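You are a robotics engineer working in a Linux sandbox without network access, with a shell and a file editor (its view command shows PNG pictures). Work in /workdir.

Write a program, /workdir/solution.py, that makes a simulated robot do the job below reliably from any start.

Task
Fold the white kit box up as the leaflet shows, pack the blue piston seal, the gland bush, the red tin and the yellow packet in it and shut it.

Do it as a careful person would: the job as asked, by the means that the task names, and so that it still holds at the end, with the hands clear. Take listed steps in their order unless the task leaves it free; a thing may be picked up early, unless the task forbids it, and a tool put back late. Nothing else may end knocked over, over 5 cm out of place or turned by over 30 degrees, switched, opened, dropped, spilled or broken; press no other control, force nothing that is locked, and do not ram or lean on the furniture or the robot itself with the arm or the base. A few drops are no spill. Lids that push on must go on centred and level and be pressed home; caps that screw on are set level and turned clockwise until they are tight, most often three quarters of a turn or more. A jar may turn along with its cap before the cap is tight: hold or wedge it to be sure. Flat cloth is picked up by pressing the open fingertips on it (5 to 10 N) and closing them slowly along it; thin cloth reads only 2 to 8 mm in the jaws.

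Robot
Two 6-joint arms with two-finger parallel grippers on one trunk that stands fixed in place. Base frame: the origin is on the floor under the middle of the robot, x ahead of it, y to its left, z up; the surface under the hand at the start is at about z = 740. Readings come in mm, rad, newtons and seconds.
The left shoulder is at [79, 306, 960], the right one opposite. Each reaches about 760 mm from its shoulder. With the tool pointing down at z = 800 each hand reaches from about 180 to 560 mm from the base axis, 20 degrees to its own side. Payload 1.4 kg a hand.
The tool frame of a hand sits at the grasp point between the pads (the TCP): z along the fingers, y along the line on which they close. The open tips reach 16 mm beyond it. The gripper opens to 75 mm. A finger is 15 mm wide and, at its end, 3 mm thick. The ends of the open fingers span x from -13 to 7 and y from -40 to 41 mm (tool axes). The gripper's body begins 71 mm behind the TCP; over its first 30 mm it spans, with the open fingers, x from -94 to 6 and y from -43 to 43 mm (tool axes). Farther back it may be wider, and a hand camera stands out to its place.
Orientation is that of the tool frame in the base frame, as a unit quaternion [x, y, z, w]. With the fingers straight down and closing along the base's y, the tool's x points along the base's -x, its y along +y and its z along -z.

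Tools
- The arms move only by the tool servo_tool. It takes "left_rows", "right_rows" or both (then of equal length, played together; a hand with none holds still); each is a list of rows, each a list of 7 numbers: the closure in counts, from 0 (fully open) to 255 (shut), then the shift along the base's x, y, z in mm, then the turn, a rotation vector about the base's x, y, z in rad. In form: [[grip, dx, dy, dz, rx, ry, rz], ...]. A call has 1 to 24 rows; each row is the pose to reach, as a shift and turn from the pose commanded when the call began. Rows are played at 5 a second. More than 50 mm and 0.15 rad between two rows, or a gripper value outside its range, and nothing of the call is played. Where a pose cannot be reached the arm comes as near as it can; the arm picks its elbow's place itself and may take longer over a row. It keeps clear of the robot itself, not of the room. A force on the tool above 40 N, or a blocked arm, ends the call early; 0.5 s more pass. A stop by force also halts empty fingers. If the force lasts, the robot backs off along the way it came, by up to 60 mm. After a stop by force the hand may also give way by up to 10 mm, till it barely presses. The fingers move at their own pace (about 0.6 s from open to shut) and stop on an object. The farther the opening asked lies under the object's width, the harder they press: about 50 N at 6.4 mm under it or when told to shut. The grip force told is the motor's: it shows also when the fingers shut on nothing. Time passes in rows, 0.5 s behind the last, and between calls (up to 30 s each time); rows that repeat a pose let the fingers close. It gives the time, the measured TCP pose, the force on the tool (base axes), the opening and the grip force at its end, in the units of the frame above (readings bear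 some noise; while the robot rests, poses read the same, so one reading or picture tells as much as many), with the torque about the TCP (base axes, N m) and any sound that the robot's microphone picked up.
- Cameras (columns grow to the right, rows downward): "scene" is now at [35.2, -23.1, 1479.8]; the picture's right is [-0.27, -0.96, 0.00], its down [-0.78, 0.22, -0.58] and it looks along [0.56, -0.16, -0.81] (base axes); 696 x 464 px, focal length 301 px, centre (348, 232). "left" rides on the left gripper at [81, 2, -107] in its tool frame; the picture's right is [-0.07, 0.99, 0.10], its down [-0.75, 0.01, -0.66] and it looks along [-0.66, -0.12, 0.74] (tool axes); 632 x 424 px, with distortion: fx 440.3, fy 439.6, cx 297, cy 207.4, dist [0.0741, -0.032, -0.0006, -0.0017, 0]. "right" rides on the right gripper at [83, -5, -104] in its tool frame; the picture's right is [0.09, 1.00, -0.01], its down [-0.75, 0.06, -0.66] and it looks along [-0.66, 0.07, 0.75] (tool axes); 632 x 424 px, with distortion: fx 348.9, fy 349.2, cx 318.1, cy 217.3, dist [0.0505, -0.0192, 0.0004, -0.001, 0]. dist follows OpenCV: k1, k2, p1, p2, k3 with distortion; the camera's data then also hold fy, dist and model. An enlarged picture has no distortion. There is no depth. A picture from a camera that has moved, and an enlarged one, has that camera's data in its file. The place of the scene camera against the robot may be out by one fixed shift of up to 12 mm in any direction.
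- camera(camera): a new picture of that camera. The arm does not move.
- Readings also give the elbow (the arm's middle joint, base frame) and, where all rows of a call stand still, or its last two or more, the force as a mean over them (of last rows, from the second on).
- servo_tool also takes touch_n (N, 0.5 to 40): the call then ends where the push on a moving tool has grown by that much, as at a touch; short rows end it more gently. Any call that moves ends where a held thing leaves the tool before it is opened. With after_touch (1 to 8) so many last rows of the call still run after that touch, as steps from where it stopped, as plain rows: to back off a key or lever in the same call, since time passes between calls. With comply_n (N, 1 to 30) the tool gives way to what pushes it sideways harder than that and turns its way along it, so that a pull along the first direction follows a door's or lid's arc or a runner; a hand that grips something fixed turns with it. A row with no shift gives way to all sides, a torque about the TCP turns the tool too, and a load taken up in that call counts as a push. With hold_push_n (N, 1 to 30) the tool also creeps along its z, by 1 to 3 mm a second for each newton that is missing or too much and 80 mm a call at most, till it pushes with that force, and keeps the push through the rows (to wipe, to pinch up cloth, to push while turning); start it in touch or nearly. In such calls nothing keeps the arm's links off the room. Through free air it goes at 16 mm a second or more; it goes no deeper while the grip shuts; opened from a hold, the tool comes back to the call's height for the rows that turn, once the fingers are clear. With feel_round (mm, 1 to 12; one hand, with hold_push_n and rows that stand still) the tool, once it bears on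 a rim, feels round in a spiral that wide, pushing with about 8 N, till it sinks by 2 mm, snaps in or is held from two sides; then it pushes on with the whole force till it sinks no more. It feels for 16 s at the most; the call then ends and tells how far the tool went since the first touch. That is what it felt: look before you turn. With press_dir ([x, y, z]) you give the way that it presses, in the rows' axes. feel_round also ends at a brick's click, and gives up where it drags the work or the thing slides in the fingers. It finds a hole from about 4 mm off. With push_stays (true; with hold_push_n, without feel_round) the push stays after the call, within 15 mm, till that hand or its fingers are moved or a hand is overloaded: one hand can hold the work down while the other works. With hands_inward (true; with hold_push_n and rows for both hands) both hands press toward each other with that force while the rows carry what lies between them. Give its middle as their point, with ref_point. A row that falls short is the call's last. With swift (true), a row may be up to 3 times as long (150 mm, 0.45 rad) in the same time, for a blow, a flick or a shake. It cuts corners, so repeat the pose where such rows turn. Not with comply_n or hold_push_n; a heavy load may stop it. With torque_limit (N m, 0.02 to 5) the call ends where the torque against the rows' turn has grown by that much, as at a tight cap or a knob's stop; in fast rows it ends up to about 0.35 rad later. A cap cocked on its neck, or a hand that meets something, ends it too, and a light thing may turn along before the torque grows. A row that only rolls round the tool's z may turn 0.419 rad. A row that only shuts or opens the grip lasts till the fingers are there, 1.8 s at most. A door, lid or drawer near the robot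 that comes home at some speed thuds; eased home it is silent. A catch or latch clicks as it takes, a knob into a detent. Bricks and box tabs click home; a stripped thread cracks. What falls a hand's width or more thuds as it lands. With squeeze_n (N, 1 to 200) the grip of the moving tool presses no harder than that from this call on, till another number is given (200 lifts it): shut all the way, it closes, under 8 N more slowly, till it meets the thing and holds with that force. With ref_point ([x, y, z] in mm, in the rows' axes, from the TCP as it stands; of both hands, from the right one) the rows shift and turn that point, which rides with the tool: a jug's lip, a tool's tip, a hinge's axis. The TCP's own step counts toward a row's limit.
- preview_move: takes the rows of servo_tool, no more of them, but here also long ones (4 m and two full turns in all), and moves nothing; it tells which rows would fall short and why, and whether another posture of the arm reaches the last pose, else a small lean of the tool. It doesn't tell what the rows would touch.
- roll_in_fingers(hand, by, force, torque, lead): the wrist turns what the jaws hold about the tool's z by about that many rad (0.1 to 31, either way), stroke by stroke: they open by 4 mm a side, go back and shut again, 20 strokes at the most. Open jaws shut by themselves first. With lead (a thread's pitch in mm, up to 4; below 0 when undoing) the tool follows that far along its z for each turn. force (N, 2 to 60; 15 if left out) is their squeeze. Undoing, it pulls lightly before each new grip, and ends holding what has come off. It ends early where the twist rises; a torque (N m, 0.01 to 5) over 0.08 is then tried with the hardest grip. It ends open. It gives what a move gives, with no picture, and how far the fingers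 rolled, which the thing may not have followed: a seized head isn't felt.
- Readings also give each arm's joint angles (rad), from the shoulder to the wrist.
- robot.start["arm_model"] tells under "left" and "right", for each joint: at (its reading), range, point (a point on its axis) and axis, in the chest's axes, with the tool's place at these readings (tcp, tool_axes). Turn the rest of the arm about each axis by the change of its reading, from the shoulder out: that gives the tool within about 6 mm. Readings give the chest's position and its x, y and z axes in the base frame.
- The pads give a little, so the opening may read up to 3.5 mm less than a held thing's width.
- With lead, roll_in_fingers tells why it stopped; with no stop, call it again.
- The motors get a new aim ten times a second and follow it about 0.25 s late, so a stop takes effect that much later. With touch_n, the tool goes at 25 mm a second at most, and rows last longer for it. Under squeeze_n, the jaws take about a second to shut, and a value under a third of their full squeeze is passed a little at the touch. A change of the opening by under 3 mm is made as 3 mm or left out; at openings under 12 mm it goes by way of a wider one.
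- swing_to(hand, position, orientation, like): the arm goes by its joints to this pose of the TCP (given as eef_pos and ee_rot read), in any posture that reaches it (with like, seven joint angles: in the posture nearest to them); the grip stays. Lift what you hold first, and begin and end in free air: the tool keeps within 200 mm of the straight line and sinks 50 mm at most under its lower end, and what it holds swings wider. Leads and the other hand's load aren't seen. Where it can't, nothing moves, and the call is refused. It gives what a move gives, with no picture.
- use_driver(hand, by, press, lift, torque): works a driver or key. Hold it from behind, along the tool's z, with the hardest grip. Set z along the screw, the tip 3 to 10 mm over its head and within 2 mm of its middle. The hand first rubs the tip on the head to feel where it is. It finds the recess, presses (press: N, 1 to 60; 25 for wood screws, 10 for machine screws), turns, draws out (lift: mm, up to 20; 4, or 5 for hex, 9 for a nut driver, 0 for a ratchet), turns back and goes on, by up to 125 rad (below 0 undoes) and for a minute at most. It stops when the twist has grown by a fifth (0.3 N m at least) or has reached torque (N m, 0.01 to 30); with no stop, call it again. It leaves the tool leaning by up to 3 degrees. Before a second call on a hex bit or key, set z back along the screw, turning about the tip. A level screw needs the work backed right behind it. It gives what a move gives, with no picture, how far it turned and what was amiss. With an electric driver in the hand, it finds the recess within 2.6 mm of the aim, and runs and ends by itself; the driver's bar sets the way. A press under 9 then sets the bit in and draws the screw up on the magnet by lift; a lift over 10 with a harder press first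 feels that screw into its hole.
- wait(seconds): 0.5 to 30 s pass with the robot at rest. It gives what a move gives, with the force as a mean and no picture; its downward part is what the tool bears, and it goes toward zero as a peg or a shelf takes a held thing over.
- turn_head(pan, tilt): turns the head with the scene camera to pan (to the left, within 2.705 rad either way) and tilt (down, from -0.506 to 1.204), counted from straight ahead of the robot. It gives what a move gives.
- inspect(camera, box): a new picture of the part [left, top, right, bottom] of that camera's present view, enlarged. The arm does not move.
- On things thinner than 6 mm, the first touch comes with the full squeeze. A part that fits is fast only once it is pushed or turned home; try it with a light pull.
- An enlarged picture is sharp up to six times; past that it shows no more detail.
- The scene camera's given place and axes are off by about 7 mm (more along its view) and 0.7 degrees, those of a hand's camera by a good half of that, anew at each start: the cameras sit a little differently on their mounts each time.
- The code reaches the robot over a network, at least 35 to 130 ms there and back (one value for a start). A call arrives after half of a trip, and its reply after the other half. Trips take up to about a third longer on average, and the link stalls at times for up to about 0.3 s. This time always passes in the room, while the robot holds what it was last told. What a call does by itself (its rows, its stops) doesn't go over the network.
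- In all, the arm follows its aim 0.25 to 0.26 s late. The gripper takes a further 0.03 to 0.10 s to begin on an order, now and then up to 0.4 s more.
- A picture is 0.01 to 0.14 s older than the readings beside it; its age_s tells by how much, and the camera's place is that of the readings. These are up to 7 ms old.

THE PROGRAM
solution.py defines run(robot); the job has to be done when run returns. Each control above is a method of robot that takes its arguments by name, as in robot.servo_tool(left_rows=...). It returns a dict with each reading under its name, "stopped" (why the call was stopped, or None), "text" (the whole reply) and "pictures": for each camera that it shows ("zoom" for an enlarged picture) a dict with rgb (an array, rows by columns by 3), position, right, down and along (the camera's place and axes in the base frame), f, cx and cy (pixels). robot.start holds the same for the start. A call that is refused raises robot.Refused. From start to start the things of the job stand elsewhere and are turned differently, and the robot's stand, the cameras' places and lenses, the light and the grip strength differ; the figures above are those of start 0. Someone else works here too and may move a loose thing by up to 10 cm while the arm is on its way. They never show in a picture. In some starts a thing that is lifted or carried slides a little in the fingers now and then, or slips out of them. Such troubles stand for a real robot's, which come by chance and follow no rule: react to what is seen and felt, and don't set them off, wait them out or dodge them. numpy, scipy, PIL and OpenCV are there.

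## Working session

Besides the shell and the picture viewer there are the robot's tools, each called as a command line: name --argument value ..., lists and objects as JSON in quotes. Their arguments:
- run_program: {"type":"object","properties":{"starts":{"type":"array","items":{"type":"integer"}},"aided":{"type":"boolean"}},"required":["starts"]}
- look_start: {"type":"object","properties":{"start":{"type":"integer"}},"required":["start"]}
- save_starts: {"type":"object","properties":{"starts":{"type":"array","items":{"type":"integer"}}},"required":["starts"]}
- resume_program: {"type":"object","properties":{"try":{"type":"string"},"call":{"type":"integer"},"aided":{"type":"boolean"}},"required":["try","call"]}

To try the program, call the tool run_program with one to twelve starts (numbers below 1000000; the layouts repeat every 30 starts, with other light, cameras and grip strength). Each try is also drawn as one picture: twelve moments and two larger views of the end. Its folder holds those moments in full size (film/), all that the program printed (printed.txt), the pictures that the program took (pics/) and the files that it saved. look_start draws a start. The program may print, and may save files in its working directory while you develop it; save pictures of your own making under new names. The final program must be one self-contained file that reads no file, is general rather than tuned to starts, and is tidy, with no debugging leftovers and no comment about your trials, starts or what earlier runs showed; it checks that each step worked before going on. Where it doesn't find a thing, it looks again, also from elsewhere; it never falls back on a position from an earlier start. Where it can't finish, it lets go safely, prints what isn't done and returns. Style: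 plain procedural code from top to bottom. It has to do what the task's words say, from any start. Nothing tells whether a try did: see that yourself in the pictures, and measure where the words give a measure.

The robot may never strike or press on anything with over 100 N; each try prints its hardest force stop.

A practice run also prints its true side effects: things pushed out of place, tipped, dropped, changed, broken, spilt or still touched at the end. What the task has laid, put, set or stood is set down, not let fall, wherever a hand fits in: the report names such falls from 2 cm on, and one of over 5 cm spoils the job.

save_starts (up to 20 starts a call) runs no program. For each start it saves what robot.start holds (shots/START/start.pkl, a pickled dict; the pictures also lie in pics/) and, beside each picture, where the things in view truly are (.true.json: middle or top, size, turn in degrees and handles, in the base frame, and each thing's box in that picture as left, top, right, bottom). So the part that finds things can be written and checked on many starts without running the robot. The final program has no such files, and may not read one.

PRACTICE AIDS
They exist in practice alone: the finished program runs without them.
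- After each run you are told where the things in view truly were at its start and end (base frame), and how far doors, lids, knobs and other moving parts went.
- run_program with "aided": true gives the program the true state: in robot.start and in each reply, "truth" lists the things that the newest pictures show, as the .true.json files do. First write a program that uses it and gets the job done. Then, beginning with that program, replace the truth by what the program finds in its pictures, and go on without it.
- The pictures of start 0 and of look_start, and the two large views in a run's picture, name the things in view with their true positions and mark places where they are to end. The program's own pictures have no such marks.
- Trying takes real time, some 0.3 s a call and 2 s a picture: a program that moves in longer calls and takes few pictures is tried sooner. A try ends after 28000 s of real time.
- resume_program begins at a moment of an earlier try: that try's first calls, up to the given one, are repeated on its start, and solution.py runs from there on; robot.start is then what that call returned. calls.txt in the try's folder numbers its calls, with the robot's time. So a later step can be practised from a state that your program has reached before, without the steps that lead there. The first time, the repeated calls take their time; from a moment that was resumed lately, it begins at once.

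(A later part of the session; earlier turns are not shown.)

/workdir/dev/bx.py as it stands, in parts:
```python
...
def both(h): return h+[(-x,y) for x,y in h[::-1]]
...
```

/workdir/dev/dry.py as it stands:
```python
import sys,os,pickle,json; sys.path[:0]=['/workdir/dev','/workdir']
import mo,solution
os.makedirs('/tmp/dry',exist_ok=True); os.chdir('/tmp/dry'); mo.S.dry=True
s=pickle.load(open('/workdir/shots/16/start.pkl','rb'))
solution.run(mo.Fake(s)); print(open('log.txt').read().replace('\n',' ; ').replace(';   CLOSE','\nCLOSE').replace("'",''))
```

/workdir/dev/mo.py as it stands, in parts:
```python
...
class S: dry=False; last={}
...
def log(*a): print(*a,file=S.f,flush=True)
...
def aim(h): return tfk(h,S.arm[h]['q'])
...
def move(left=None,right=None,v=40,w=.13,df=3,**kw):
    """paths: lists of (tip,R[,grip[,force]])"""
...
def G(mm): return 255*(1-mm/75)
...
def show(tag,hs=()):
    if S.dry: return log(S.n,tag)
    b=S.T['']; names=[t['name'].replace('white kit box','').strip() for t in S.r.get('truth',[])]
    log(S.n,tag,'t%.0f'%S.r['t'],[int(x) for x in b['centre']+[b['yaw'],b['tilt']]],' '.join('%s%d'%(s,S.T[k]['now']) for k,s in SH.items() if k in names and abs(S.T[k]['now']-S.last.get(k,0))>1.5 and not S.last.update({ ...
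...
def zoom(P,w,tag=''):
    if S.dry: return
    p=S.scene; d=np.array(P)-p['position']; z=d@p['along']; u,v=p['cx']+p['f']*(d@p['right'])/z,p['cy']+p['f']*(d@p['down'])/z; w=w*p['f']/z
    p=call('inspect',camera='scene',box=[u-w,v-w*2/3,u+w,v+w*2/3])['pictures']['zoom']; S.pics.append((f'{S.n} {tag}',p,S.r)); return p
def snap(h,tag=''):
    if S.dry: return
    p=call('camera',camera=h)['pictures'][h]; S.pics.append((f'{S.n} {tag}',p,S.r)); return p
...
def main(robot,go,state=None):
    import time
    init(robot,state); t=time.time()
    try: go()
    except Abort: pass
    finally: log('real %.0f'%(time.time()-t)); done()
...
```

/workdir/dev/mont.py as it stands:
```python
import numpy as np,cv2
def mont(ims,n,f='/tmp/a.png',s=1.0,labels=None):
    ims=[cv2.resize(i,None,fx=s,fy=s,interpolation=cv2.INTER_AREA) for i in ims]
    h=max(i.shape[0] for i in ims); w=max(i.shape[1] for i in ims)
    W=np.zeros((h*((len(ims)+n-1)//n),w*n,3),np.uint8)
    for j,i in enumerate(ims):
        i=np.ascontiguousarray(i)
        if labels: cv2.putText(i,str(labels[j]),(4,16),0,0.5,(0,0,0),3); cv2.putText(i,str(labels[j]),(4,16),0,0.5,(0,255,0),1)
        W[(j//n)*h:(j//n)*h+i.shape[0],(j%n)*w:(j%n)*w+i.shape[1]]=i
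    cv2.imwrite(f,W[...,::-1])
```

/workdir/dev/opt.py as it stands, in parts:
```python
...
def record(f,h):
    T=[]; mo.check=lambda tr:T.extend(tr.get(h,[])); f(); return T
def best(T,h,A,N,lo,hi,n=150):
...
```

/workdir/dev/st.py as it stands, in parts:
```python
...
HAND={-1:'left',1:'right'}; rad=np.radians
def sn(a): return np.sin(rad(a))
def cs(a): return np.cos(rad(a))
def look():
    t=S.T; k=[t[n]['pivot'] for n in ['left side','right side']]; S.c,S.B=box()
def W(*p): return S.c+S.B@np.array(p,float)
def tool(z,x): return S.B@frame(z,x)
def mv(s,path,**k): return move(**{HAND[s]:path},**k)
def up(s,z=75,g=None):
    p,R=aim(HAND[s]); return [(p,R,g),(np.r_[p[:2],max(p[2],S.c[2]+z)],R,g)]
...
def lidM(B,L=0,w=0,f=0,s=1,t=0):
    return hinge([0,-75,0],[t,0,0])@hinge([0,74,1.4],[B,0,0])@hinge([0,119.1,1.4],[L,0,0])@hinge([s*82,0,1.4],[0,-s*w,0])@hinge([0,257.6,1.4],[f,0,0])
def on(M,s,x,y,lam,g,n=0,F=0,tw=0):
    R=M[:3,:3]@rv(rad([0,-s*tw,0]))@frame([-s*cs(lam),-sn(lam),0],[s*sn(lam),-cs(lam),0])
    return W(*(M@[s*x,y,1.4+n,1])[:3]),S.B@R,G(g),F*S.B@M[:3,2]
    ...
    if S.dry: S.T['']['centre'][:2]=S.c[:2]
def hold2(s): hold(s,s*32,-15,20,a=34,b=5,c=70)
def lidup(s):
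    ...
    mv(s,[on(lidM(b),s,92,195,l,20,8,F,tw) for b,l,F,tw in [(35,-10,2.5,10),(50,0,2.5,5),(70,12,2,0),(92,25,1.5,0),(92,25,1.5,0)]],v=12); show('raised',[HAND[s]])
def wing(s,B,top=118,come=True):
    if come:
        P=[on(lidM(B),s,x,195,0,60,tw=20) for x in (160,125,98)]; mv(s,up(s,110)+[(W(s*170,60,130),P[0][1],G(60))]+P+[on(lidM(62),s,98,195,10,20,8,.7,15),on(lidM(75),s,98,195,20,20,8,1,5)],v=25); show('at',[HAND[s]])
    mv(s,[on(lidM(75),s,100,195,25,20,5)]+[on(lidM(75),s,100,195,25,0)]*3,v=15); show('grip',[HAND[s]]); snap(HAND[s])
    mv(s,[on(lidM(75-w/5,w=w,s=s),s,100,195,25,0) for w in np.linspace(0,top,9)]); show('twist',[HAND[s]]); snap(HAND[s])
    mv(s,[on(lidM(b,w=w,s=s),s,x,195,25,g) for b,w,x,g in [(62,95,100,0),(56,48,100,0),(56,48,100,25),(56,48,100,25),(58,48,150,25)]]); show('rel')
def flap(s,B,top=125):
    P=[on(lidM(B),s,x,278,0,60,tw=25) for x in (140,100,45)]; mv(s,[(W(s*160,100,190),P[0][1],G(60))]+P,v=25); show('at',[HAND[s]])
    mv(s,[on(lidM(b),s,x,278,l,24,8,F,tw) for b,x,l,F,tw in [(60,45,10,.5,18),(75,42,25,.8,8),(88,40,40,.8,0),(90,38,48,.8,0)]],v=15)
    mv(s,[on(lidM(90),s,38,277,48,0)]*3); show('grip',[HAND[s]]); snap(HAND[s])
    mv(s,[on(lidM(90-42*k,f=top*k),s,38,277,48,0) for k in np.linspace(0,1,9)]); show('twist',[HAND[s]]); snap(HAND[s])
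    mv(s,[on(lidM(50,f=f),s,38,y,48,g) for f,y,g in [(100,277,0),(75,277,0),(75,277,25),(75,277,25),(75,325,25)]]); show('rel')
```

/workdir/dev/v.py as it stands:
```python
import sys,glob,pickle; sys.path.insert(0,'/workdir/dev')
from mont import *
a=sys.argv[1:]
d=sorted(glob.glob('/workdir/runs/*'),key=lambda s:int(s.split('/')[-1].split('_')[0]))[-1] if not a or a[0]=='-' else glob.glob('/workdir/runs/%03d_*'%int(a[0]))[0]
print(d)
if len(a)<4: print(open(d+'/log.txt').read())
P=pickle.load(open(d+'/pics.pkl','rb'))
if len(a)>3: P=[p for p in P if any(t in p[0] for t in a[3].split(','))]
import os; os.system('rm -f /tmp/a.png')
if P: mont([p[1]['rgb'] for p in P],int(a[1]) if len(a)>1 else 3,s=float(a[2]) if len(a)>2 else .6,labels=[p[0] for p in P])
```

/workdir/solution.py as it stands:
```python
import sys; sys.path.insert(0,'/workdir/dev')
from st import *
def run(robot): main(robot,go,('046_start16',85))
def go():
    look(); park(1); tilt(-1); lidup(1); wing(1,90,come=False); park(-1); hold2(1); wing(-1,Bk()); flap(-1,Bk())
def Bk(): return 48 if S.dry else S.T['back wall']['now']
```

```bash
cd /workdir && sed -i 's/s\*32,-15,20,a=34,b=5,c=70/s*55,-3,20,a=17,b=26,c=80/' dev/st.py
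python3 dev/dry.py | grep -o 'CLOSE[^;]*; [^;]*\|IK[^;]*' | awk 'NR<40' | cut -c1-120
```

```text
CLOSE 97 (real, (-29, w5, cam, 22)) (cmd, (10, w5, cam, 24)) ; 98 twist 
CLOSE 99 (real, (-23, w5, cam, 0)) (cmd, (3, w5, cam, 0)) ; 99 rel 
CLOSE 105 (real, (-13, cam, w5, 22)) ; 106 twist 
CLOSE 107 (real, (-13, cam, w5, 0)) (cmd, (12, cam, w5, 0)) ; 107 rel 
```

```bash
cd /workdir && tail -c 600 dev/opt.py; cat > /tmp/o1.py <<'E'
import sys; sys.path.insert(0,'/workdir/dev')
from opt import *
S.T['']['centre'][:2]=[335,0]; S.T['']['yaw']=-90; look()
T=record(lambda:wing(-1,50),'left')[-40::2]
best(T,'left',dict(L=89,R=89,LF=90,RF=90,LB=90,RB=90,F=90,T=85,I=95,B=88),18,[10,-35,10,-10,-10],[60,20,48,30,100],n=200)
E
time python3 /tmp/o1.py
```

```text
2])],[s*sn(x[4]),-cs(x[4]),0]); q,e=tik(o,W(s*x[0],x[1],2),R,S.arm[o]['m']['at']); m=S.arm[o]['m']
        a=armcloud(m,q,0); c=armcloud(m,q+push(o,q,-N*Z),0); d=[adist(a,C[0]),adist(sub(c,ks),C[1]),adist(a,b),body(c),(round(a[0][a[2]=='cam',2].min()-S.c[2]-20),'low')]
        return min(d[0][0],d[1][0]+5,d[2][0]*1.7,d[3][0]+10,d[4][0])-10*(e>1)*e,d
    rng=np.random.default_rng(0); lo,hi=np.array(lo,float),np.array(hi,float); x=(lo+hi)/2; v=f(x)
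    for k in range(n):
        y=np.clip(x+rng.normal(0,1,5)*(hi-lo)*.4*(1-k/n),lo,hi).round(); w=f(y)
        if w[0]>=v[0]: x,v=y,w
    print(x,v)
[ 12. -25.  31.   8.  -5.] (np.float64(10.0), [(10, 'w5', 'cam'), (33, 'w5', 'cam'), (9, 'body', 'R'), (0, 'cam'), (66, 'low')])
real	0m2.896s
user	0m3.040s
sys	0m0.044s
```

```bash
cd /workdir && python3 - <<'E'
s=open('dev/st.py').read()
s=s.replace("s*55,-3,20,a=17,b=26,c=80","s*32,-15,20,a=30,b=5,c=70")
i=s.index('def wing('); j=s.index('def flap(')
s=s[:i]+'''def both(f,**k): return move(left=f(-1),right=f(1),**k)
def wings(s,top=130):
    mv(s,[on(lidM(62),s,100,195,20,20,5)]+[on(lidM(62),s,100,195,20,0)]*3,v=15); show('grip',[HAND[s]])
    P=[on(lidM(62),-s,x,195,l,50,tw=t) for x,l,t in [(160,5,20),(125,10,15),(100,20,0)]]; mv(-s,up(-s,80)+[(W(-s*170,40,130),P[0][1],G(50))]+P+[on(lidM(62),-s,100,195,20,0)]*3,v=25); show('grip',[HAND[-s]])
    g=lambda k,b,w,gap=0,x=100:on(lidM(b,w=w,s=k),k,x,195,20,gap)
    both(lambda k:[g(k,62-w/8,w) for w in (15,30,45,55)]); show('both',list(S.arm))
    for t in (s,-s):
        both(lambda k:[g(k,55,55+u*(top-55 if k==t else -12)) for u in np.linspace(0,1,6)]); show('twist',list(S.arm)); snap(HAND[-t])
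        both(lambda k:[g(k,55,55+u*(top-55 if k==t else -12)) for u in np.linspace(1,0,6)])
    both(lambda k:[g(k,52,58),g(k,52,58,25),g(k,52,58,25),g(k,52,58,25,150)]); show('rel'); look()
'''+s[j:]
open('dev/st.py','w').write(s)
E
sed -i 's/wing(1,90,come=False); park(-1); hold2(1); wing(-1,Bk());/wings(1); hold2(1);/' solution.py
python3 dev/dry.py | grep -o 'CLOSE[^;]*; [^;]*\|IK[^;]*' | awk 'NR<40' | cut -c1-120
```

```text
CLOSE 100 (real, (-6, body, w5, 15)) ; 100 twist 
CLOSE 102 (real, (-7, w5, body, 15)) ; 102 twist 
CLOSE 103 (real, (-7, w5, body, 0)) ; 104 rel 
```

```bash
cd /workdir && sed -i 's/def wings(s,top=130)/def wings(s,top=124)/; s/else -12/else -24/g' dev/st.py
python3 dev/dry.py | grep -o 'CLOSE[^;]*; [^;]*\|IK[^;]*' | awk 'NR<40' | cut -c1-120
```

```text
(no output)
```

resume_program --try "046_start16" --call 85 --aided true

```text
start 16: the program ran to its end; ended at 279 s after 30 calls; force stops 0; side effects: sk box is still touched; picture: runs/048_start16/film.png
truly, at the start (base frame, mm): white kit box middle [361.0, 7.0, 735.0], turned -92.0 degrees; blue piston seal middle [283.0, 229.0, 742.0], turned 62.0 degrees; white kit box inside top [363.0, 7.0, 737.0], turned -92.0 degrees; gland bush middle [517.0, 226.0, 742.0], turned -103.0 degrees; red tin middle [344.0, -291.0, 743.0], turned -123.0 degrees; yellow packet middle [295.0, -184.0, 743.0], turned -99.0 degrees; white kit box left front ear middle [266.0, 120.0, 735.0], turned to -0.0 degrees (shut 90.0, open 0.0); white kit box right side middle [357.0, -102.0, 735.0], turned to 0.0 degrees (shut 90.0, open 0.0); white kit box left side middle [365.0, 116.0, 735.0], turned to 0.0 degrees (shut 90.0, open 0.0); white kit box right front ear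 middle [257.0, -98.0, 735.0], turned to -0.0 degrees (shut 90.0, open 0.0); white kit box front wall middle [264.0, 11.0, 735.0], turned to -0.0 degrees (shut 90.0, open 0.0); white kit box wall top middle [238.0, 12.0, 735.0], turned to -0.0 degrees (shut 90.0, open 0.0); white kit box right back ear middle [453.0, -106.0, 735.0], turned to 0.0 degrees (shut 90.0, open 0.0); white kit box inner wall middle [213.0, 13.0, 735.0], turned to 0.0 degrees (shut 90.0, open 0.0); white kit box left back ear middle [461.0, 112.0, 735.0], turned to 0.0 degrees (shut 90.0, open 0.0); white kit box back wall middle [458.0, 3.0, 735.0], turned to -0.0 degrees (shut 90.0, open 0.0)
truly, at the end (base frame, mm): white kit box middle [325.0, 4.0, 735.0], turned -94.0 degrees; blue piston seal middle [283.0, 229.0, 742.0], turned 62.0 degrees; white kit box inside top [327.0, 4.0, 737.0], turned -94.0 degrees; gland bush middle [517.0, 226.0, 742.0], turned -103.0 degrees; red tin middle [344.0, -291.0, 743.0], turned -123.0 degrees; yellow packet middle [295.0, -184.0, 743.0], turned -99.0 degrees; white kit box right side middle [320.0, -83.0, 758.0], turned to 88.7 degrees (shut 90.0, open 0.0); white kit box right front ear middle [251.0, -50.0, 758.0], turned to 89.6 degrees (shut 90.0, open 0.0); white kit box inner wall middle [258.0, 8.0, 759.0], turned to 99.2 degrees (shut 90.0, open 0.0); white kit box front wall middle [251.0, 9.0, 758.0], turned to 89.4 degrees (shut 90.0, open 0.0); white kit box wall top middle [255.0, 9.0, 781.0], turned to 79.8 degrees (shut 90.0, open 0.0); white kit box right back ear middle [392.0, -62.0, 758.0], turned to 89.4 degrees (shut 90.0, open 0.0); white kit box lid flap middle [540.0, -10.0, 866.0], turned to 63.1 degrees (shut 90.0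, open 0.0); white kit box back wall middle [417.0, -2.0, 749.0], turned to 37.8 degrees (shut 90.0, open 0.0); white kit box left lid wing middle [489.0, 85.0, 818.0], turned to 56.2 degrees (shut 90.0, open 0.0); white kit box left side middle [331.0, 91.0, 758.0], turned to 88.7 degrees (shut 90.0, open 0.0)
truly, parts that move: white kit box left front ear turns from 90 (shut) to 0 (open) degrees: -0 at the start, -0 to 89.6 on the way, 89.6 at the end; white kit box right side turns from 90 (shut) to 0 (open) degrees: 0 at the start, 0 to 88.8 on the way, 88.7 at the end; white kit box left side turns from 90 (shut) to 0 (open) degrees: 0 at the start, 0 to 88.8 on the way, 88.7 at the end; white kit box right front ear turns from 90 (shut) to 0 (open) degrees: -0 at the start, -0 to 89.6 on the way, 89.6 at the end; white kit box front wall turns from 90 (shut) to 0 (open) degrees: -0 at the start, -0 to 89.6 on the way, 89.4 at the end; white kit box wall top turns from 90 (shut) to 0 (open) degrees: -0 at the start, -0 to 81.6 on the way, 79.8 at the end; white kit box right back ear turns from 90 (shut) to 0 (open) degrees: 0 at the start, 0 to 89.4 on the way, 89.4 at the end; white kit box inner wall turns from 90 (shut) to 0 (open) degrees: 0 at the start, 0 to 99.2 on the way, 99.2 at the end
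```

```bash
cd /workdir && python3 dev/v.py - 4 .45
```

```text
/workdir/runs/048_start16
89 tilt t216 [334, 3, 754, -93, 15] L88 R88 LF89 RF89 LB89 RB89 F89 T81 I99 | l err [-0.9 -0.8  1.5] F [-0.8  1.7 10.1] g9.0
90 under t220 [334, 3, 754, -93, 15]  | r err [-2.6 -2.1 -2.1] F [ 1.4 -0.4  1.5] g49.9
93 free t224 [330, 4, 764, -95, 18] 
94 held t227 [335, 3, 735, -92, 0] B28 Lid9 RW4 | r err [-2.5 -2.7 -5.4] F [ 1.1 -0.7  0.1] g20.0
96 raised t231 [335, 3, 735, -92, 0] B86 Lid5 Fl-2 | r err [ 3.5 -1.2 -3.9] F [ 4.  -1.3 -1. ] g20.3
97 grip t234 [335, 3, 735, -92, 0] B60 Lid2 RW1 | r err [-0.6 -0.5 -3.7] F [-2.4  1.4  0.1] g2.0
99 grip t242 [335, 3, 735, -92, 0]  | l err [0.6 0.  0.5] F [ 0.3 -0.4  0.1] g2.0
100 both t245 [329, 2, 735, -92, 0] B51 LW53 RW54 | l err [-1.2 -1.8  0.5] F [ 1.3 -0.1 -1. ] g2.0 | r err [-3.4 -0.1 -3.6] F [-0.3  0.3 -2.6] g2.0
101 twist t248 [331, 2, 735, -92, 0] LW31 RW123 | l err [ 0.9 -0.1  0.4] F [-0.1 -1.2 -0.3] g2.0 | r err [-1.8 -0.5 -2.1] F [-4.1 -3.9  0.2] g2.0
104 twist t253 [329, -1, 735, -92, 0] B49 Lid4 LW122 RW32 | l err [-0.8 -3.7  2.5] F [-4.1  4.1 -0.5] g2.0 | r err [-1.1 -3.7 -5. ] F [-1.8  0.9  0. ] g2.0
107 rel t258 [325, 4, 735, -94, 0] B35 Lid0 LW56 RW56
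109 at t266 [325, 4, 735, -94, 0]  | l err [-1.4 -0.7 -2.5] F [ 4.   0.4 -0.5] g60.0
111 grip t271 [325, 4, 735, -94, 0] B84 Lid6 Fl0 | l err [2.3 1.6 1.1] F [-2.6  0.4  0.5] g2.0
113 twist t275 [325, 4, 735, -94, 0] B43 Lid3 Fl124 | l err [ 1.8  3.4 -3.6] F [-2.1  0.8  2. ] g2.0
115 rel t279 [325, 4, 735, -94, 0] B37 Lid0 Fl63
real 156
calls 115
```

```bash
cd /workdir && cat >> dev/st.py <<'E'
def squeeze(B,w0=58,r=22,y=225,N=7):
    def g(s,b,l,w,o=2,n=0,f=(0,0)):
        M=lidM(b,l,w,s=s); return W(*(M@[s*(82+r),y,-o,1])[:3]),tool([-s*sn(58),.25,-cs(58)],[0,-1,0]),255,S.B@(n*M[:3,2]*[1,0,0]+[0,*f])
    both(lambda s:up(s,100)+[(W(s*160,60,130),g(s,0,0,0)[1],255),g(s,B,0,w0,45),g(s,B,0,w0,15)],v=30)
    both(lambda s:[g(s,B,0,w0,3),g(s,B+3,0,75,2,3),g(s,B+6,0,93,2,N)],v=5); show('squeezed',list(S.arm)); snap('left')
    for b,l,f in [(65,0,(-.7,-1)),(90,0,(-.7,-2)),(92,15,(-1.3,-3.5)),(92,30,(-.7,-1.5)),(92,45,(-.5,-1.3)),(91,58,(-.5,-1.3)),(90,70,(-.5,-1.3))]:
        both(lambda s:g(s,b,l,93,2,N,f),v=10); show('carry %d %d'%(b,l),list(S.arm))
    snap('left')
    both(lambda s:[g(s,90,70,90,2,0,(-.5,-1)),g(s,90,70,90,30)],v=10); show('rel'); look(); snap('left')
E
cat > solution.py <<'E'
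import sys; sys.path.insert(0,'/workdir/dev')
from st import *
def run(robot): main(robot,go,('048_start16',115))
def go():
    look(); mv(-1,(W(-160,60,200),tool([1,.25,-.6],[0,-1,0]))); squeeze(38)
E
python3 dev/dry.py | grep -o 'CLOSE[^;]*; [^;]*\|IK[^;]*' | awk 'NR<40' | cut -c1-120
```

```text
CLOSE 125 (body, (4, cam, 2)) ; 125 carry 92 45 
CLOSE 126 (body, (0, cam, 0)) ; 126 carry 91 58 
CLOSE 127 (body, (0, cam, 0)) ; 127 carry 90 70 
CLOSE 128 (body, (0, cam, 0)) ; 128 rel 
```

```bash
cd /workdir && sed -i 's/ squeeze(38)/ drag(1,np.array([60.,0,0])); squeeze(38)/' solution.py
python3 dev/dry.py | grep -o 'CLOSE[^;]*; [^;]*\|IK[^;]*' | awk 'NR<40' | cut -c1-120
```

```text
(no output)
```

resume_program --try "048_start16" --call 115 --aided true

```text
start 16: the program ran to its end; ended at 308 s after 17 calls; force stops 0; side effects: none; picture: runs/049_start16/film.png
truly, at the start (base frame, mm): white kit box middle [361.0, 7.0, 735.0], turned -92.0 degrees; blue piston seal middle [283.0, 229.0, 742.0], turned 62.0 degrees; white kit box inside top [363.0, 7.0, 737.0], turned -92.0 degrees; gland bush middle [517.0, 226.0, 742.0], turned -103.0 degrees; red tin middle [344.0, -291.0, 743.0], turned -123.0 degrees; yellow packet middle [295.0, -184.0, 743.0], turned -99.0 degrees; white kit box left front ear middle [266.0, 120.0, 735.0], turned to -0.0 degrees (shut 90.0, open 0.0); white kit box right side middle [357.0, -102.0, 735.0], turned to 0.0 degrees (shut 90.0, open 0.0); white kit box left side middle [365.0, 116.0, 735.0], turned to 0.0 degrees (shut 90.0, open 0.0); white kit box right front ear middle [257.0, -98.0, 735.0], turned to -0.0 degrees (shut 90.0, open 0.0); white kit box front wall middle [264.0,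 11.0, 735.0], turned to -0.0 degrees (shut 90.0, open 0.0); white kit box wall top middle [238.0, 12.0, 735.0], turned to -0.0 degrees (shut 90.0, open 0.0); white kit box right back ear middle [453.0, -106.0, 735.0], turned to 0.0 degrees (shut 90.0, open 0.0); white kit box inner wall middle [213.0, 13.0, 735.0], turned to 0.0 degrees (shut 90.0, open 0.0); white kit box left back ear middle [461.0, 112.0, 735.0], turned to 0.0 degrees (shut 90.0, open 0.0); white kit box back wall middle [458.0, 3.0, 735.0], turned to -0.0 degrees (shut 90.0, open 0.0)
truly, at the end (base frame, mm): white kit box middle [366.0, -31.0, 735.0], turned -88.0 degrees; blue piston seal middle [283.0, 229.0, 742.0], turned 62.0 degrees; white kit box inside top [368.0, -31.0, 737.0], turned -88.0 degrees; gland bush middle [517.0, 226.0, 742.0], turned -103.0 degrees; red tin middle [344.0, -291.0, 743.0], turned -123.0 degrees; yellow packet middle [295.0, -184.0, 743.0], turned -99.0 degrees; white kit box right side middle [370.0, -118.0, 758.0], turned to 88.7 degrees (shut 90.0, open 0.0); white kit box right front ear middle [298.0, -92.0, 758.0], turned to 89.6 degrees (shut 90.0, open 0.0); white kit box left side middle [363.0, 56.0, 758.0], turned to 88.7 degrees (shut 90.0, open 0.0); white kit box wall top middle [295.0, -34.0, 781.0], turned to 79.7 degrees (shut 90.0, open 0.0); white kit box inner wall middle [299.0, -34.0, 759.0], turned to 99.2 degrees (shut 90.0, open 0.0); white kit box front wall middle [292.0, -34.0, 758.0], turned to 89.4 degrees (shut 90.0, open 0.0); white kit box right back ear middle [440.0, -89.0, 758.0], turned to 89.2 degrees (shut 90.0, open 0.0); white kit box left back ear middle [435.0, 34.0, 758.0], turned to 89.1 degrees (shut 90.0,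 open 0.0); white kit box back wall middle [459.0, -27.0, 748.0], turned to 36.0 degrees (shut 90.0, open 0.0); white kit box left lid wing middle [523.0, 66.0, 815.0], turned to 62.2 degrees (shut 90.0, open 0.0)
truly, parts that move: white kit box left front ear turns from 90 (shut) to 0 (open) degrees: -0 at the start, -0 to 89.6 on the way, 89.6 at the end; white kit box right side turns from 90 (shut) to 0 (open) degrees: 0 at the start, 0 to 88.8 on the way, 88.7 at the end; white kit box left side turns from 90 (shut) to 0 (open) degrees: 0 at the start, 0 to 88.8 on the way, 88.7 at the end; white kit box right front ear turns from 90 (shut) to 0 (open) degrees: -0 at the start, -0 to 89.6 on the way, 89.6 at the end; white kit box front wall turns from 90 (shut) to 0 (open) degrees: -0 at the start, -0 to 89.6 on the way, 89.4 at the end; white kit box wall top turns from 90 (shut) to 0 (open) degrees: -0 at the start, -0 to 81.6 on the way, 79.7 at the end; white kit box right back ear turns from 90 (shut) to 0 (open) degrees: 0 at the start, 0 to 89.4 on the way, 89.2 at the end; white kit box inner wall turns from 90 (shut) to 0 (open) degrees: 0 at the start, 0 to 99.2 on the way, 99.2 at the end
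```

```bash
cd /workdir && python3 dev/v.py - 3 .6
```

```text
/workdir/runs/049_start16
118 drag t287 [382, 10, 735, -92, 0] L88 R88 LF89 RF89 LB89 RB89 F89 T79 I99 B34 RW56
121 squeezed t296 [366, -31, 735, -88, 0] B36 LW62 RW63 Fl63 | l err [-14.3 -26.3   5.4] F [ 4.   0.4 -0.4] g0.0 | r err [-13.4  21.6   3.3] F [ 3.1 -0.4 -0.1] g0.0
123 carry 65 0 t298 [366, -31, 735, -88, 0]  | l err [-16.4 -21.7   2.6] F [ 3.3 -0.2  0.2] g0.0 | r err [-17.8  18.   -0.2] F [ 1.2  0.1 -0.6] g0.0
124 carry 90 0 t300 [366, -31, 735, -88, 0]  | l err [-17.4 -16.5  -1.3] F [ 2.6  0.7 -0.3] g0.0 | r err [-15.7  11.5  -3.3] F [ 2.9 -0.7 -1. ] g0.0
125 carry 92 15 t302 [366, -31, 735, -88, 0]  | l err [-21.  -12.7  -7.4] F [ 0.8  0.4 -0.9] g0.0 | r err [-20.4   7.6  -9.6] F [ 2.4 -0.7 -0.3] g0.0
126 carry 92 30 t303 [366, -31, 735, -88, 0]  | l err [-14.8 -11.8   0.8] F [ 2.2 -0.3 -0.3] g0.0 | r err [-13.6   9.4   2.3] F [ 1.5  0.  -0.5] g0.0
127 carry 92 45 t304 [366, -31, 735, -88, 0]  | l err [-13.7 -10.1   1.8] F [-0.4  0.8  1.5] g0.0 | r err [-12.3   8.6   2.5] F [ 0.7 -0.9  1.2] g0.0
128 carry 91 58 t305 [366, -31, 735, -88, 0]  | l err [-14.2  -9.9   1.6] F [0.  1.4 1.1] g0.0 | r err [-12.8   8.1   2.4] F [ 0.1 -1.   1.9] g0.0
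129 carry 90 70 t306 [366, -31, 735, -88, 0]  | l err [-14.4 -10.2   3.3] F [0.2 1.1 1. ] g0.0 | r err [-13.2   8.5   1.8] F [-0.2 -0.7  1.2] g0.0
131 rel t308 [366, -31, 735, -88, 0] 
real 33
calls 132
```

View /tmp/a.png

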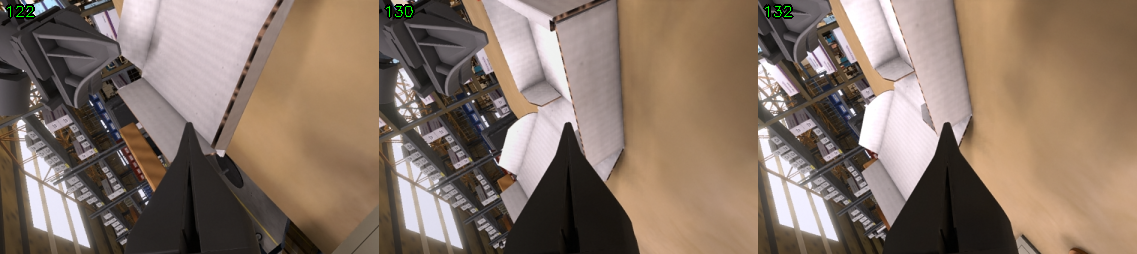

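```bash
cd /workdir && python3 - <<'E'
s=open('dev/st.py').read()
s=s.replace("w0=58,r=22","w0=58,r=19").replace("""g(s,B,0,w0,15)],v=30)
    both(lambda s:[g(s,B,0,w0,3),g(s,B+3,0,75,2,3),g(s,B+6,0,93,2,N)],v=5)""","""g(s,B,0,w0,15)],v=30); show('near',list(S.arm)); snap('left'); snap('right')
    both(lambda s:[g(s,B,0,w0,3),g(s,B,0,72,2,2)],v=5); show('touch',list(S.arm))
    both(lambda s:[g(s,B+3,0,82,2,5),g(s,B+6,0,93,2,N)],v=5)""")
open('dev/st.py','w').write(s)
E
sed -i "s/('048_start16',115)/('049_start16',118)/; s/look(); mv.*/look(); squeeze(S.T['back wall']['now'],N=8)/" solution.py
```

```text
(no output)
```

resume_program --try "049_start16" --call 118 --aided true

```text
start 16: the program ran to its end; ended at 310 s after 17 calls; force stops 0; side effects: none; picture: runs/050_start16/film.png
truly, at the start (base frame, mm): white kit box middle [361.0, 7.0, 735.0], turned -92.0 degrees; blue piston seal middle [283.0, 229.0, 742.0], turned 62.0 degrees; white kit box inside top [363.0, 7.0, 737.0], turned -92.0 degrees; gland bush middle [517.0, 226.0, 742.0], turned -103.0 degrees; red tin middle [344.0, -291.0, 743.0], turned -123.0 degrees; yellow packet middle [295.0, -184.0, 743.0], turned -99.0 degrees; white kit box left front ear middle [266.0, 120.0, 735.0], turned to -0.0 degrees (shut 90.0, open 0.0); white kit box right side middle [357.0, -102.0, 735.0], turned to 0.0 degrees (shut 90.0, open 0.0); white kit box left side middle [365.0, 116.0, 735.0], turned to 0.0 degrees (shut 90.0, open 0.0); white kit box right front ear middle [257.0, -98.0, 735.0], turned to -0.0 degrees (shut 90.0, open 0.0); white kit box front wall middle [264.0, 11.0, 735.0], turned to -0.0 degrees (shut 90.0, open 0.0); white kit box wall top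 middle [238.0, 12.0, 735.0], turned to -0.0 degrees (shut 90.0, open 0.0); white kit box right back ear middle [453.0, -106.0, 735.0], turned to 0.0 degrees (shut 90.0, open 0.0); white kit box inner wall middle [213.0, 13.0, 735.0], turned to 0.0 degrees (shut 90.0, open 0.0); white kit box left back ear middle [461.0, 112.0, 735.0], turned to 0.0 degrees (shut 90.0, open 0.0); white kit box back wall middle [458.0, 3.0, 735.0], turned to -0.0 degrees (shut 90.0, open 0.0)
truly, at the end (base frame, mm): white kit box middle [380.0, 8.0, 735.0], turned -92.0 degrees; blue piston seal middle [283.0, 229.0, 742.0], turned 62.0 degrees; white kit box inside top [382.0, 8.0, 737.0], turned -92.0 degrees; gland bush middle [517.0, 226.0, 742.0], turned -103.0 degrees; red tin middle [344.0, -291.0, 743.0], turned -123.0 degrees; yellow packet middle [295.0, -184.0, 743.0], turned -99.0 degrees; white kit box right side middle [377.0, -79.0, 758.0], turned to 88.7 degrees (shut 90.0, open 0.0); white kit box left side middle [383.0, 95.0, 758.0], turned to 88.7 degrees (shut 90.0, open 0.0); white kit box right front ear middle [307.0, -48.0, 758.0], turned to 89.6 degrees (shut 90.0, open 0.0); white kit box left front ear middle [311.0, 68.0, 758.0], turned to 89.6 degrees (shut 90.0, open 0.0); white kit box wall top middle [309.0, 10.0, 781.0], turned to 79.7 degrees (shut 90.0, open 0.0); white kit box right back ear middle [449.0, -56.0, 758.0], turned to 89.2 degrees (shut 90.0, open 0.0); white kit box left back ear middle [453.0, 67.0, 758.0], turned to 89.2 degrees (shut 90.0, open 0.0); white kit box inner wall middle [313.0, 10.0, 759.0], turned to 99.2 degrees (shut 90.0, open 0.0); white kit box front wall middle [306.0, 10.0, 758.0], turned to 89.4 degrees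 (shut 90.0, open 0.0); white kit box back wall middle [473.0, 4.0, 748.0], turned to 34.1 degrees (shut 90.0, open 0.0)
truly, parts that move: white kit box left front ear turns from 90 (shut) to 0 (open) degrees: -0 at the start, -0 to 89.6 on the way, 89.6 at the end; white kit box right side turns from 90 (shut) to 0 (open) degrees: 0 at the start, 0 to 88.7 on the way, 88.7 at the end; white kit box left side turns from 90 (shut) to 0 (open) degrees: 0 at the start, 0 to 88.7 on the way, 88.7 at the end; white kit box right front ear turns from 90 (shut) to 0 (open) degrees: -0 at the start, -0 to 89.6 on the way, 89.6 at the end; white kit box front wall turns from 90 (shut) to 0 (open) degrees: -0 at the start, -0 to 89.4 on the way, 89.4 at the end; white kit box wall top turns from 90 (shut) to 0 (open) degrees: -0 at the start, -0 to 79.8 on the way, 79.7 at the end; white kit box right back ear turns from 90 (shut) to 0 (open) degrees: 0 at the start, 0 to 89.4 on the way, 89.2 at the end; white kit box inner wall turns from 90 (shut) to 0 (open) degrees: 0 at the start, 0 to 99.2 on the way, 99.2 at the end
```

```bash
cd /workdir && python3 dev/v.py - 3 .6
```

```text
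/workdir/runs/050_start16
120 near t294 [382, 10, 735, -92, 0] L88 R88 RF89 LB89 RB89 B34 LW56 RW56 Fl63 | l err [-4.2 -1.  -8. ] F [ 0.4  0.4 -1.9] g0.0 | r err [-5.3 -3.1 -8.7] F [ 4.8 -0.1 -1.9] g0.0
123 touch t296 [380, 9, 735, -92, 0] F89 T79 B37 LW62 RW62 | l err [-3.9 -2.7 -2.7] F [ 6.   1.3 -1.1] g0.0 | r err [-3.3 -0.3 -4.2] F [ 4.4 -1.4 -1.5] g0.0
124 squeezed t298 [380, 8, 735, -92, 0] B34 | l err [-16.8 -32.9   7.5] F [ 4.  -0.4  0. ] g0.0 | r err [-15.8  27.5   1.8] F [ 2.4  0.2 -1.5] g0.0
126 carry 65 0 t300 [380, 8, 735, -92, 0]  | l err [-20.1 -26.2   1.4] F [ 3.3 -0.7 -0.2] g0.0 | r err [-16.9  20.    0.8] F [ 2.5  0.9 -0.2] g0.0
127 carry 90 0 t302 [380, 8, 735, -92, 0]  | l err [-20.3 -18.9   1.8] F [ 2.8  0.6 -1.4] g0.0 | r err [-17.   15.4  -2.6] F [ 2.4  0.1 -1.2] g0.0
128 carry 92 15 t303 [380, 8, 735, -92, 0]  | l err [-22.2 -14.9  -4.6] F [ 1.3  0.2 -1. ] g0.0 | r err [-23.3  10.1  -7.2] F [ 2.1 -0.9 -1.7] g0.0
129 carry 92 30 t304 [380, 8, 735, -92, 0]  | l err [-16.1 -13.2   2.4] F [ 2.   0.  -0.4] g0.0 | r err [-14.7  11.2   2.8] F [ 2.2  0.  -1.1] g0.0
130 carry 92 45 t305 [380, 8, 735, -92, 0]  | l err [-16.  -11.9   2.4] F [0.9 1.4 0.3] g0.0 | r err [-13.9  10.1   2.5] F [-0.2 -0.4  1.7] g0.0
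131 carry 91 58 t307 [380, 8, 735, -92, 0]  | l err [-15.5 -12.4   3.9] F [0.2 0.6 1.6] g0.0 | r err [-13.   10.4   2.7] F [ 0.2 -0.8  1.2] g0.0
132 carry 90 70 t308 [380, 8, 735, -92, 0]  | l err [-16.  -11.8   4.8] F [0.8 0.3 1.6] g0.0 | r err [-13.3   9.4   4.1] F [ 1.2 -0.8  1.5] g0.0
134 rel t310 [380, 8, 735, -92, 0] LF89 I99
real 24
calls 135
```

View /tmp/a.png

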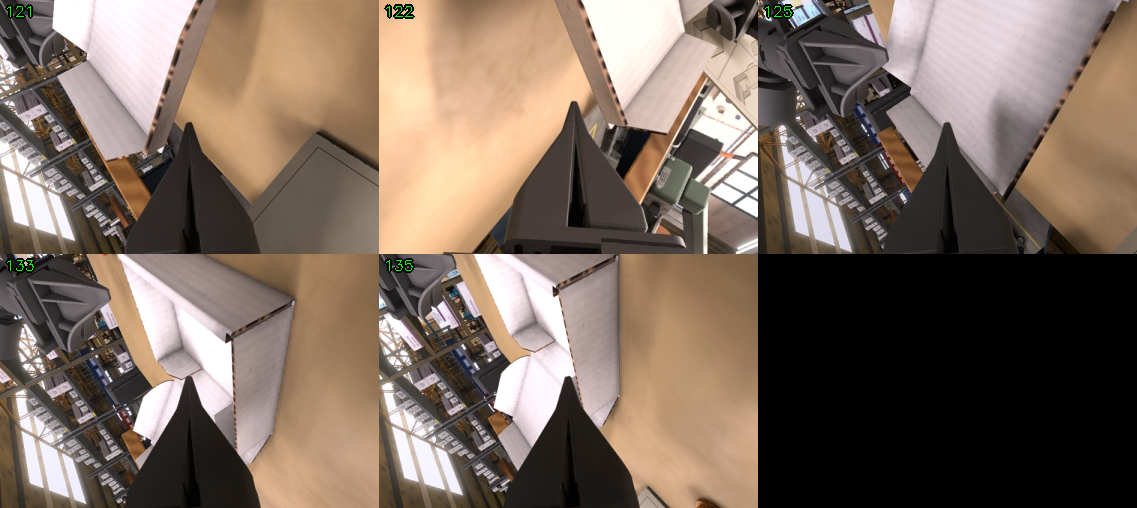

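```bash
cd /workdir && python3 - <<'E'
s=open('dev/st.py').read()
s=s[:s.index('def squeeze(')]
s+='''def lay(s,B):
    R=tool([-s*sn(28),sn(16),-cs(28)],[0,-1,0]); g=lambda b,n=2:(W(*(lidM(b)@[s*20,180,1.4+n,1])[:3]),R,255)
    mv(s,up(s,150)+[(W(s*100,60,170),R,255),g(B,70),g(B,25)]+[g(b) for b in np.linspace(B+3,0,5)]+[g(0)+(-15*Z,)],v=15,df=5); show('laid',[HAND[s]]); log(S.T.get('back wall'))
def unlay(s,B):
    p,R=aim(HAND[s]); g=lambda b,n=2:(W(*(lidM(b)@[s*20,180,1.4+n,1])[:3]),R,255)
    mv(s,[g(b) for b in np.linspace(0,B+3,5)]+[g(B,70),(W(s*160,100,170),R)],v=15,df=5); show('unlaid'); look()
def sweep(s,r=27):
    R=tool([-s*sn(32),sn(12),-cs(32)],[0,-1,0]); y=195
    mv(s,up(s,150)+[(W(s*160,y-40,150),R,255),(W(s*145,y,30),R),(W(s*140,y,12),R),(W(s*125,y,8),R)]+[(W(s*(82+r*cs(t)+5*sn(t)),y,1+r*sn(t)-5*cs(t)),R,None,np.interp(t,[50,110,150,175],[0,4,5,8])*S.B@[-s*sn(t),0,cs(t)]) for t in np.linspace(40,175,12)]); show('over',[HAND[s]])
    mv(s,[aim(HAND[s]),(aim(HAND[s])[0]+S.B@[s*30,0,50],R),(W(s*170,y-40,150),R)],v=15,df=8); show('rel')
'''
open('dev/st.py','w').write(s)
E
cat > solution.py <<'E'
import sys; sys.path.insert(0,'/workdir/dev')
from st import *
def run(robot): main(robot,go,('048_start16',115))
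def Bk(): return 36 if S.dry else S.T['back wall']['now']
def go():
    look(); mv(-1,(W(-170,100,200),tool([.6,.25,-1],[0,-1,0])))
    for s in (1,-1):
        b=Bk(); lay(s,b); sweep(-s); zoom(W(0,100,30),220); unlay(s,b)
    zoom(W(0,100,30),220)
E
python3 dev/dry.py | grep -o 'CLOSE[^;]*; [^;]*\|IK[^;]*' | awk 'NR<20' | cut -c1-120
```

```text
(no output)
```

resume_program --try "048_start16" --call 115 --aided true

```text
start 16: the program ran to its end; ended at 333 s after 18 calls; force stops 0; side effects: none; picture: runs/051_start16/film.png
truly, at the start (base frame, mm): white kit box middle [361.0, 7.0, 735.0], turned -92.0 degrees; blue piston seal middle [283.0, 229.0, 742.0], turned 62.0 degrees; white kit box inside top [363.0, 7.0, 737.0], turned -92.0 degrees; gland bush middle [517.0, 226.0, 742.0], turned -103.0 degrees; red tin middle [344.0, -291.0, 743.0], turned -123.0 degrees; yellow packet middle [295.0, -184.0, 743.0], turned -99.0 degrees; white kit box left front ear middle [266.0, 120.0, 735.0], turned to -0.0 degrees (shut 90.0, open 0.0); white kit box right side middle [357.0, -102.0, 735.0], turned to 0.0 degrees (shut 90.0, open 0.0); white kit box left side middle [365.0, 116.0, 735.0], turned to 0.0 degrees (shut 90.0, open 0.0); white kit box right front ear middle [257.0, -98.0, 735.0], turned to -0.0 degrees (shut 90.0, open 0.0); white kit box front wall middle [264.0, 11.0, 735.0], turned to -0.0 degrees (shut 90.0, open 0.0); white kit box wall top middle [238.0, 12.0, 735.0], turned to -0.0 degrees (shut 90.0, open 0.0); white kit box right back ear middle [453.0, -106.0, 735.0], turned to 0.0 degrees (shut 90.0, open 0.0); white kit box inner wall middle [213.0, 13.0, 735.0], turned to 0.0 degrees (shut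 90.0, open 0.0); white kit box left back ear middle [461.0, 112.0, 735.0], turned to 0.0 degrees (shut 90.0, open 0.0); white kit box back wall middle [458.0, 3.0, 735.0], turned to -0.0 degrees (shut 90.0, open 0.0)
truly, at the end (base frame, mm): white kit box middle [338.0, 3.0, 776.0], turned -94.0 degrees; blue piston seal middle [283.0, 229.0, 742.0], turned 62.0 degrees; gland bush middle [517.0, 226.0, 742.0], turned -103.0 degrees; red tin middle [344.0, -291.0, 743.0], turned -123.0 degrees; yellow packet middle [295.0, -184.0, 743.0], turned -99.0 degrees; white kit box left side middle [357.0, 89.0, 795.0], turned to 88.7 degrees (shut 90.0, open 0.0); white kit box right lid wing middle [511.0, -98.0, 750.0], turned to 63.0 degrees (shut 90.0, open 0.0); white kit box left back ear middle [415.0, 60.0, 756.0], turned to 88.8 degrees (shut 90.0, open 0.0); white kit box right side middle [345.0, -84.0, 795.0], turned to 88.7 degrees (shut 90.0, open 0.0); white kit box right back ear middle [407.0, -63.0, 756.0], turned to 88.7 degrees (shut 90.0, open 0.0); white kit box left lid wing middle [522.0, 74.0, 752.0], turned to 89.0 degrees (shut 90.0, open 0.0); white kit box wall top middle [304.0, 6.0, 853.0], turned to 79.7 degrees (shut 90.0, open 0.0); white kit box inner wall middle [296.0, 6.0, 833.0], turned to 99.2 degrees (shut 90.0, open 0.0); white kit box front wall middle [289.0, 7.0, 835.0], turned to 89.4 degrees (shut 90.0, open 0.0); white kit box lid middle [514.0, -8.0, 735.0], turned to -0.0 degrees (shut 90.0, open 0.0); white kit box back wall middle [423.0, -2.0, 735.0], turned to 33.2 degrees (shut 90.0, open 0.0)
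truly, parts that move: white kit box left front ear turns from 90 (shut) to 0 (open) degrees: -0 at the start, -0 to -0 on the way, -0 at the end; white kit box right side turns from 90 (shut) to 0 (open) degrees: 0 at the start, 0 to 88.7 on the way, 88.7 at the end; white kit box left side turns from 90 (shut) to 0 (open) degrees: 0 at the start, 0 to 88.7 on the way, 88.7 at the end; white kit box right front ear turns from 90 (shut) to 0 (open) degrees: -0 at the start, -0 to 89.6 on the way, 89.6 at the end; white kit box front wall turns from 90 (shut) to 0 (open) degrees: -0 at the start, -0 to 89.4 on the way, 89.4 at the end; white kit box wall top turns from 90 (shut) to 0 (open) degrees: -0 at the start, -0 to 79.8 on the way, 79.7 at the end; white kit box right back ear turns from 90 (shut) to 0 (open) degrees: 0 at the start, 0 to 89.4 on the way, 88.7 at the end; white kit box inner wall turns from 90 (shut) to 0 (open) degrees: 0 at the start, 0 to 99.2 on the way, 99.2 at the end
```

```bash
cd /workdir && python3 dev/v.py - 3 .6
```

```text
/workdir/runs/051_start16
120 laid t295 [338, 3, 776, -94, 33] L88 R88 LB88 RB88 T79 I99 B33 LW56 RW56 Fl62 | r err [-5.5 -3.8 -5.9] F [ 0.5  2.  11.9] g0.0
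{'name': 'white kit box back wall', 'centre': [423.0, -3.0, 735.0], 'moves': 'turns', 'axis': [-0.06, -1.0, 0.0], 'pivot': [400.0, -1.0, 735.0], 'now': 33.3, 'shut_open': [90.0, 0.0]}
121 over t300 [338, 3, 776, -94, 33] LW172 | l err [-2.6  3.4 -4.3] F [0.  1.4 8. ] g0.0
122 rel t303 [338, 3, 776, -94, 33] LW89
125 unlaid t310 [338, 3, 776, -94, 33] RF89 F89
127 laid t318 [338, 3, 776, -94, 33]  | l err [-2.7  1.3 -3.1] F [ 0.6  1.5 15.7] g0.0
{'name': 'white kit box back wall', 'centre': [423.0, -2.0, 735.0], 'moves': 'turns', 'axis': [-0.06, -1.0, 0.0], 'pivot': [400.0, -1.0, 735.0], 'now': 33.2, 'shut_open': [90.0, 0.0]}
128 over t323 [338, 3, 776, -94, 33] RW76 | r err [ -6.8 -23.9 -11.7] F [-1.6 -5.8  9.8] g0.0
129 rel t326 [339, 3, 776, -94, 33] RW63
132 unlaid t333 [338, 3, 776, -94, 33] 
real 62
calls 133
```

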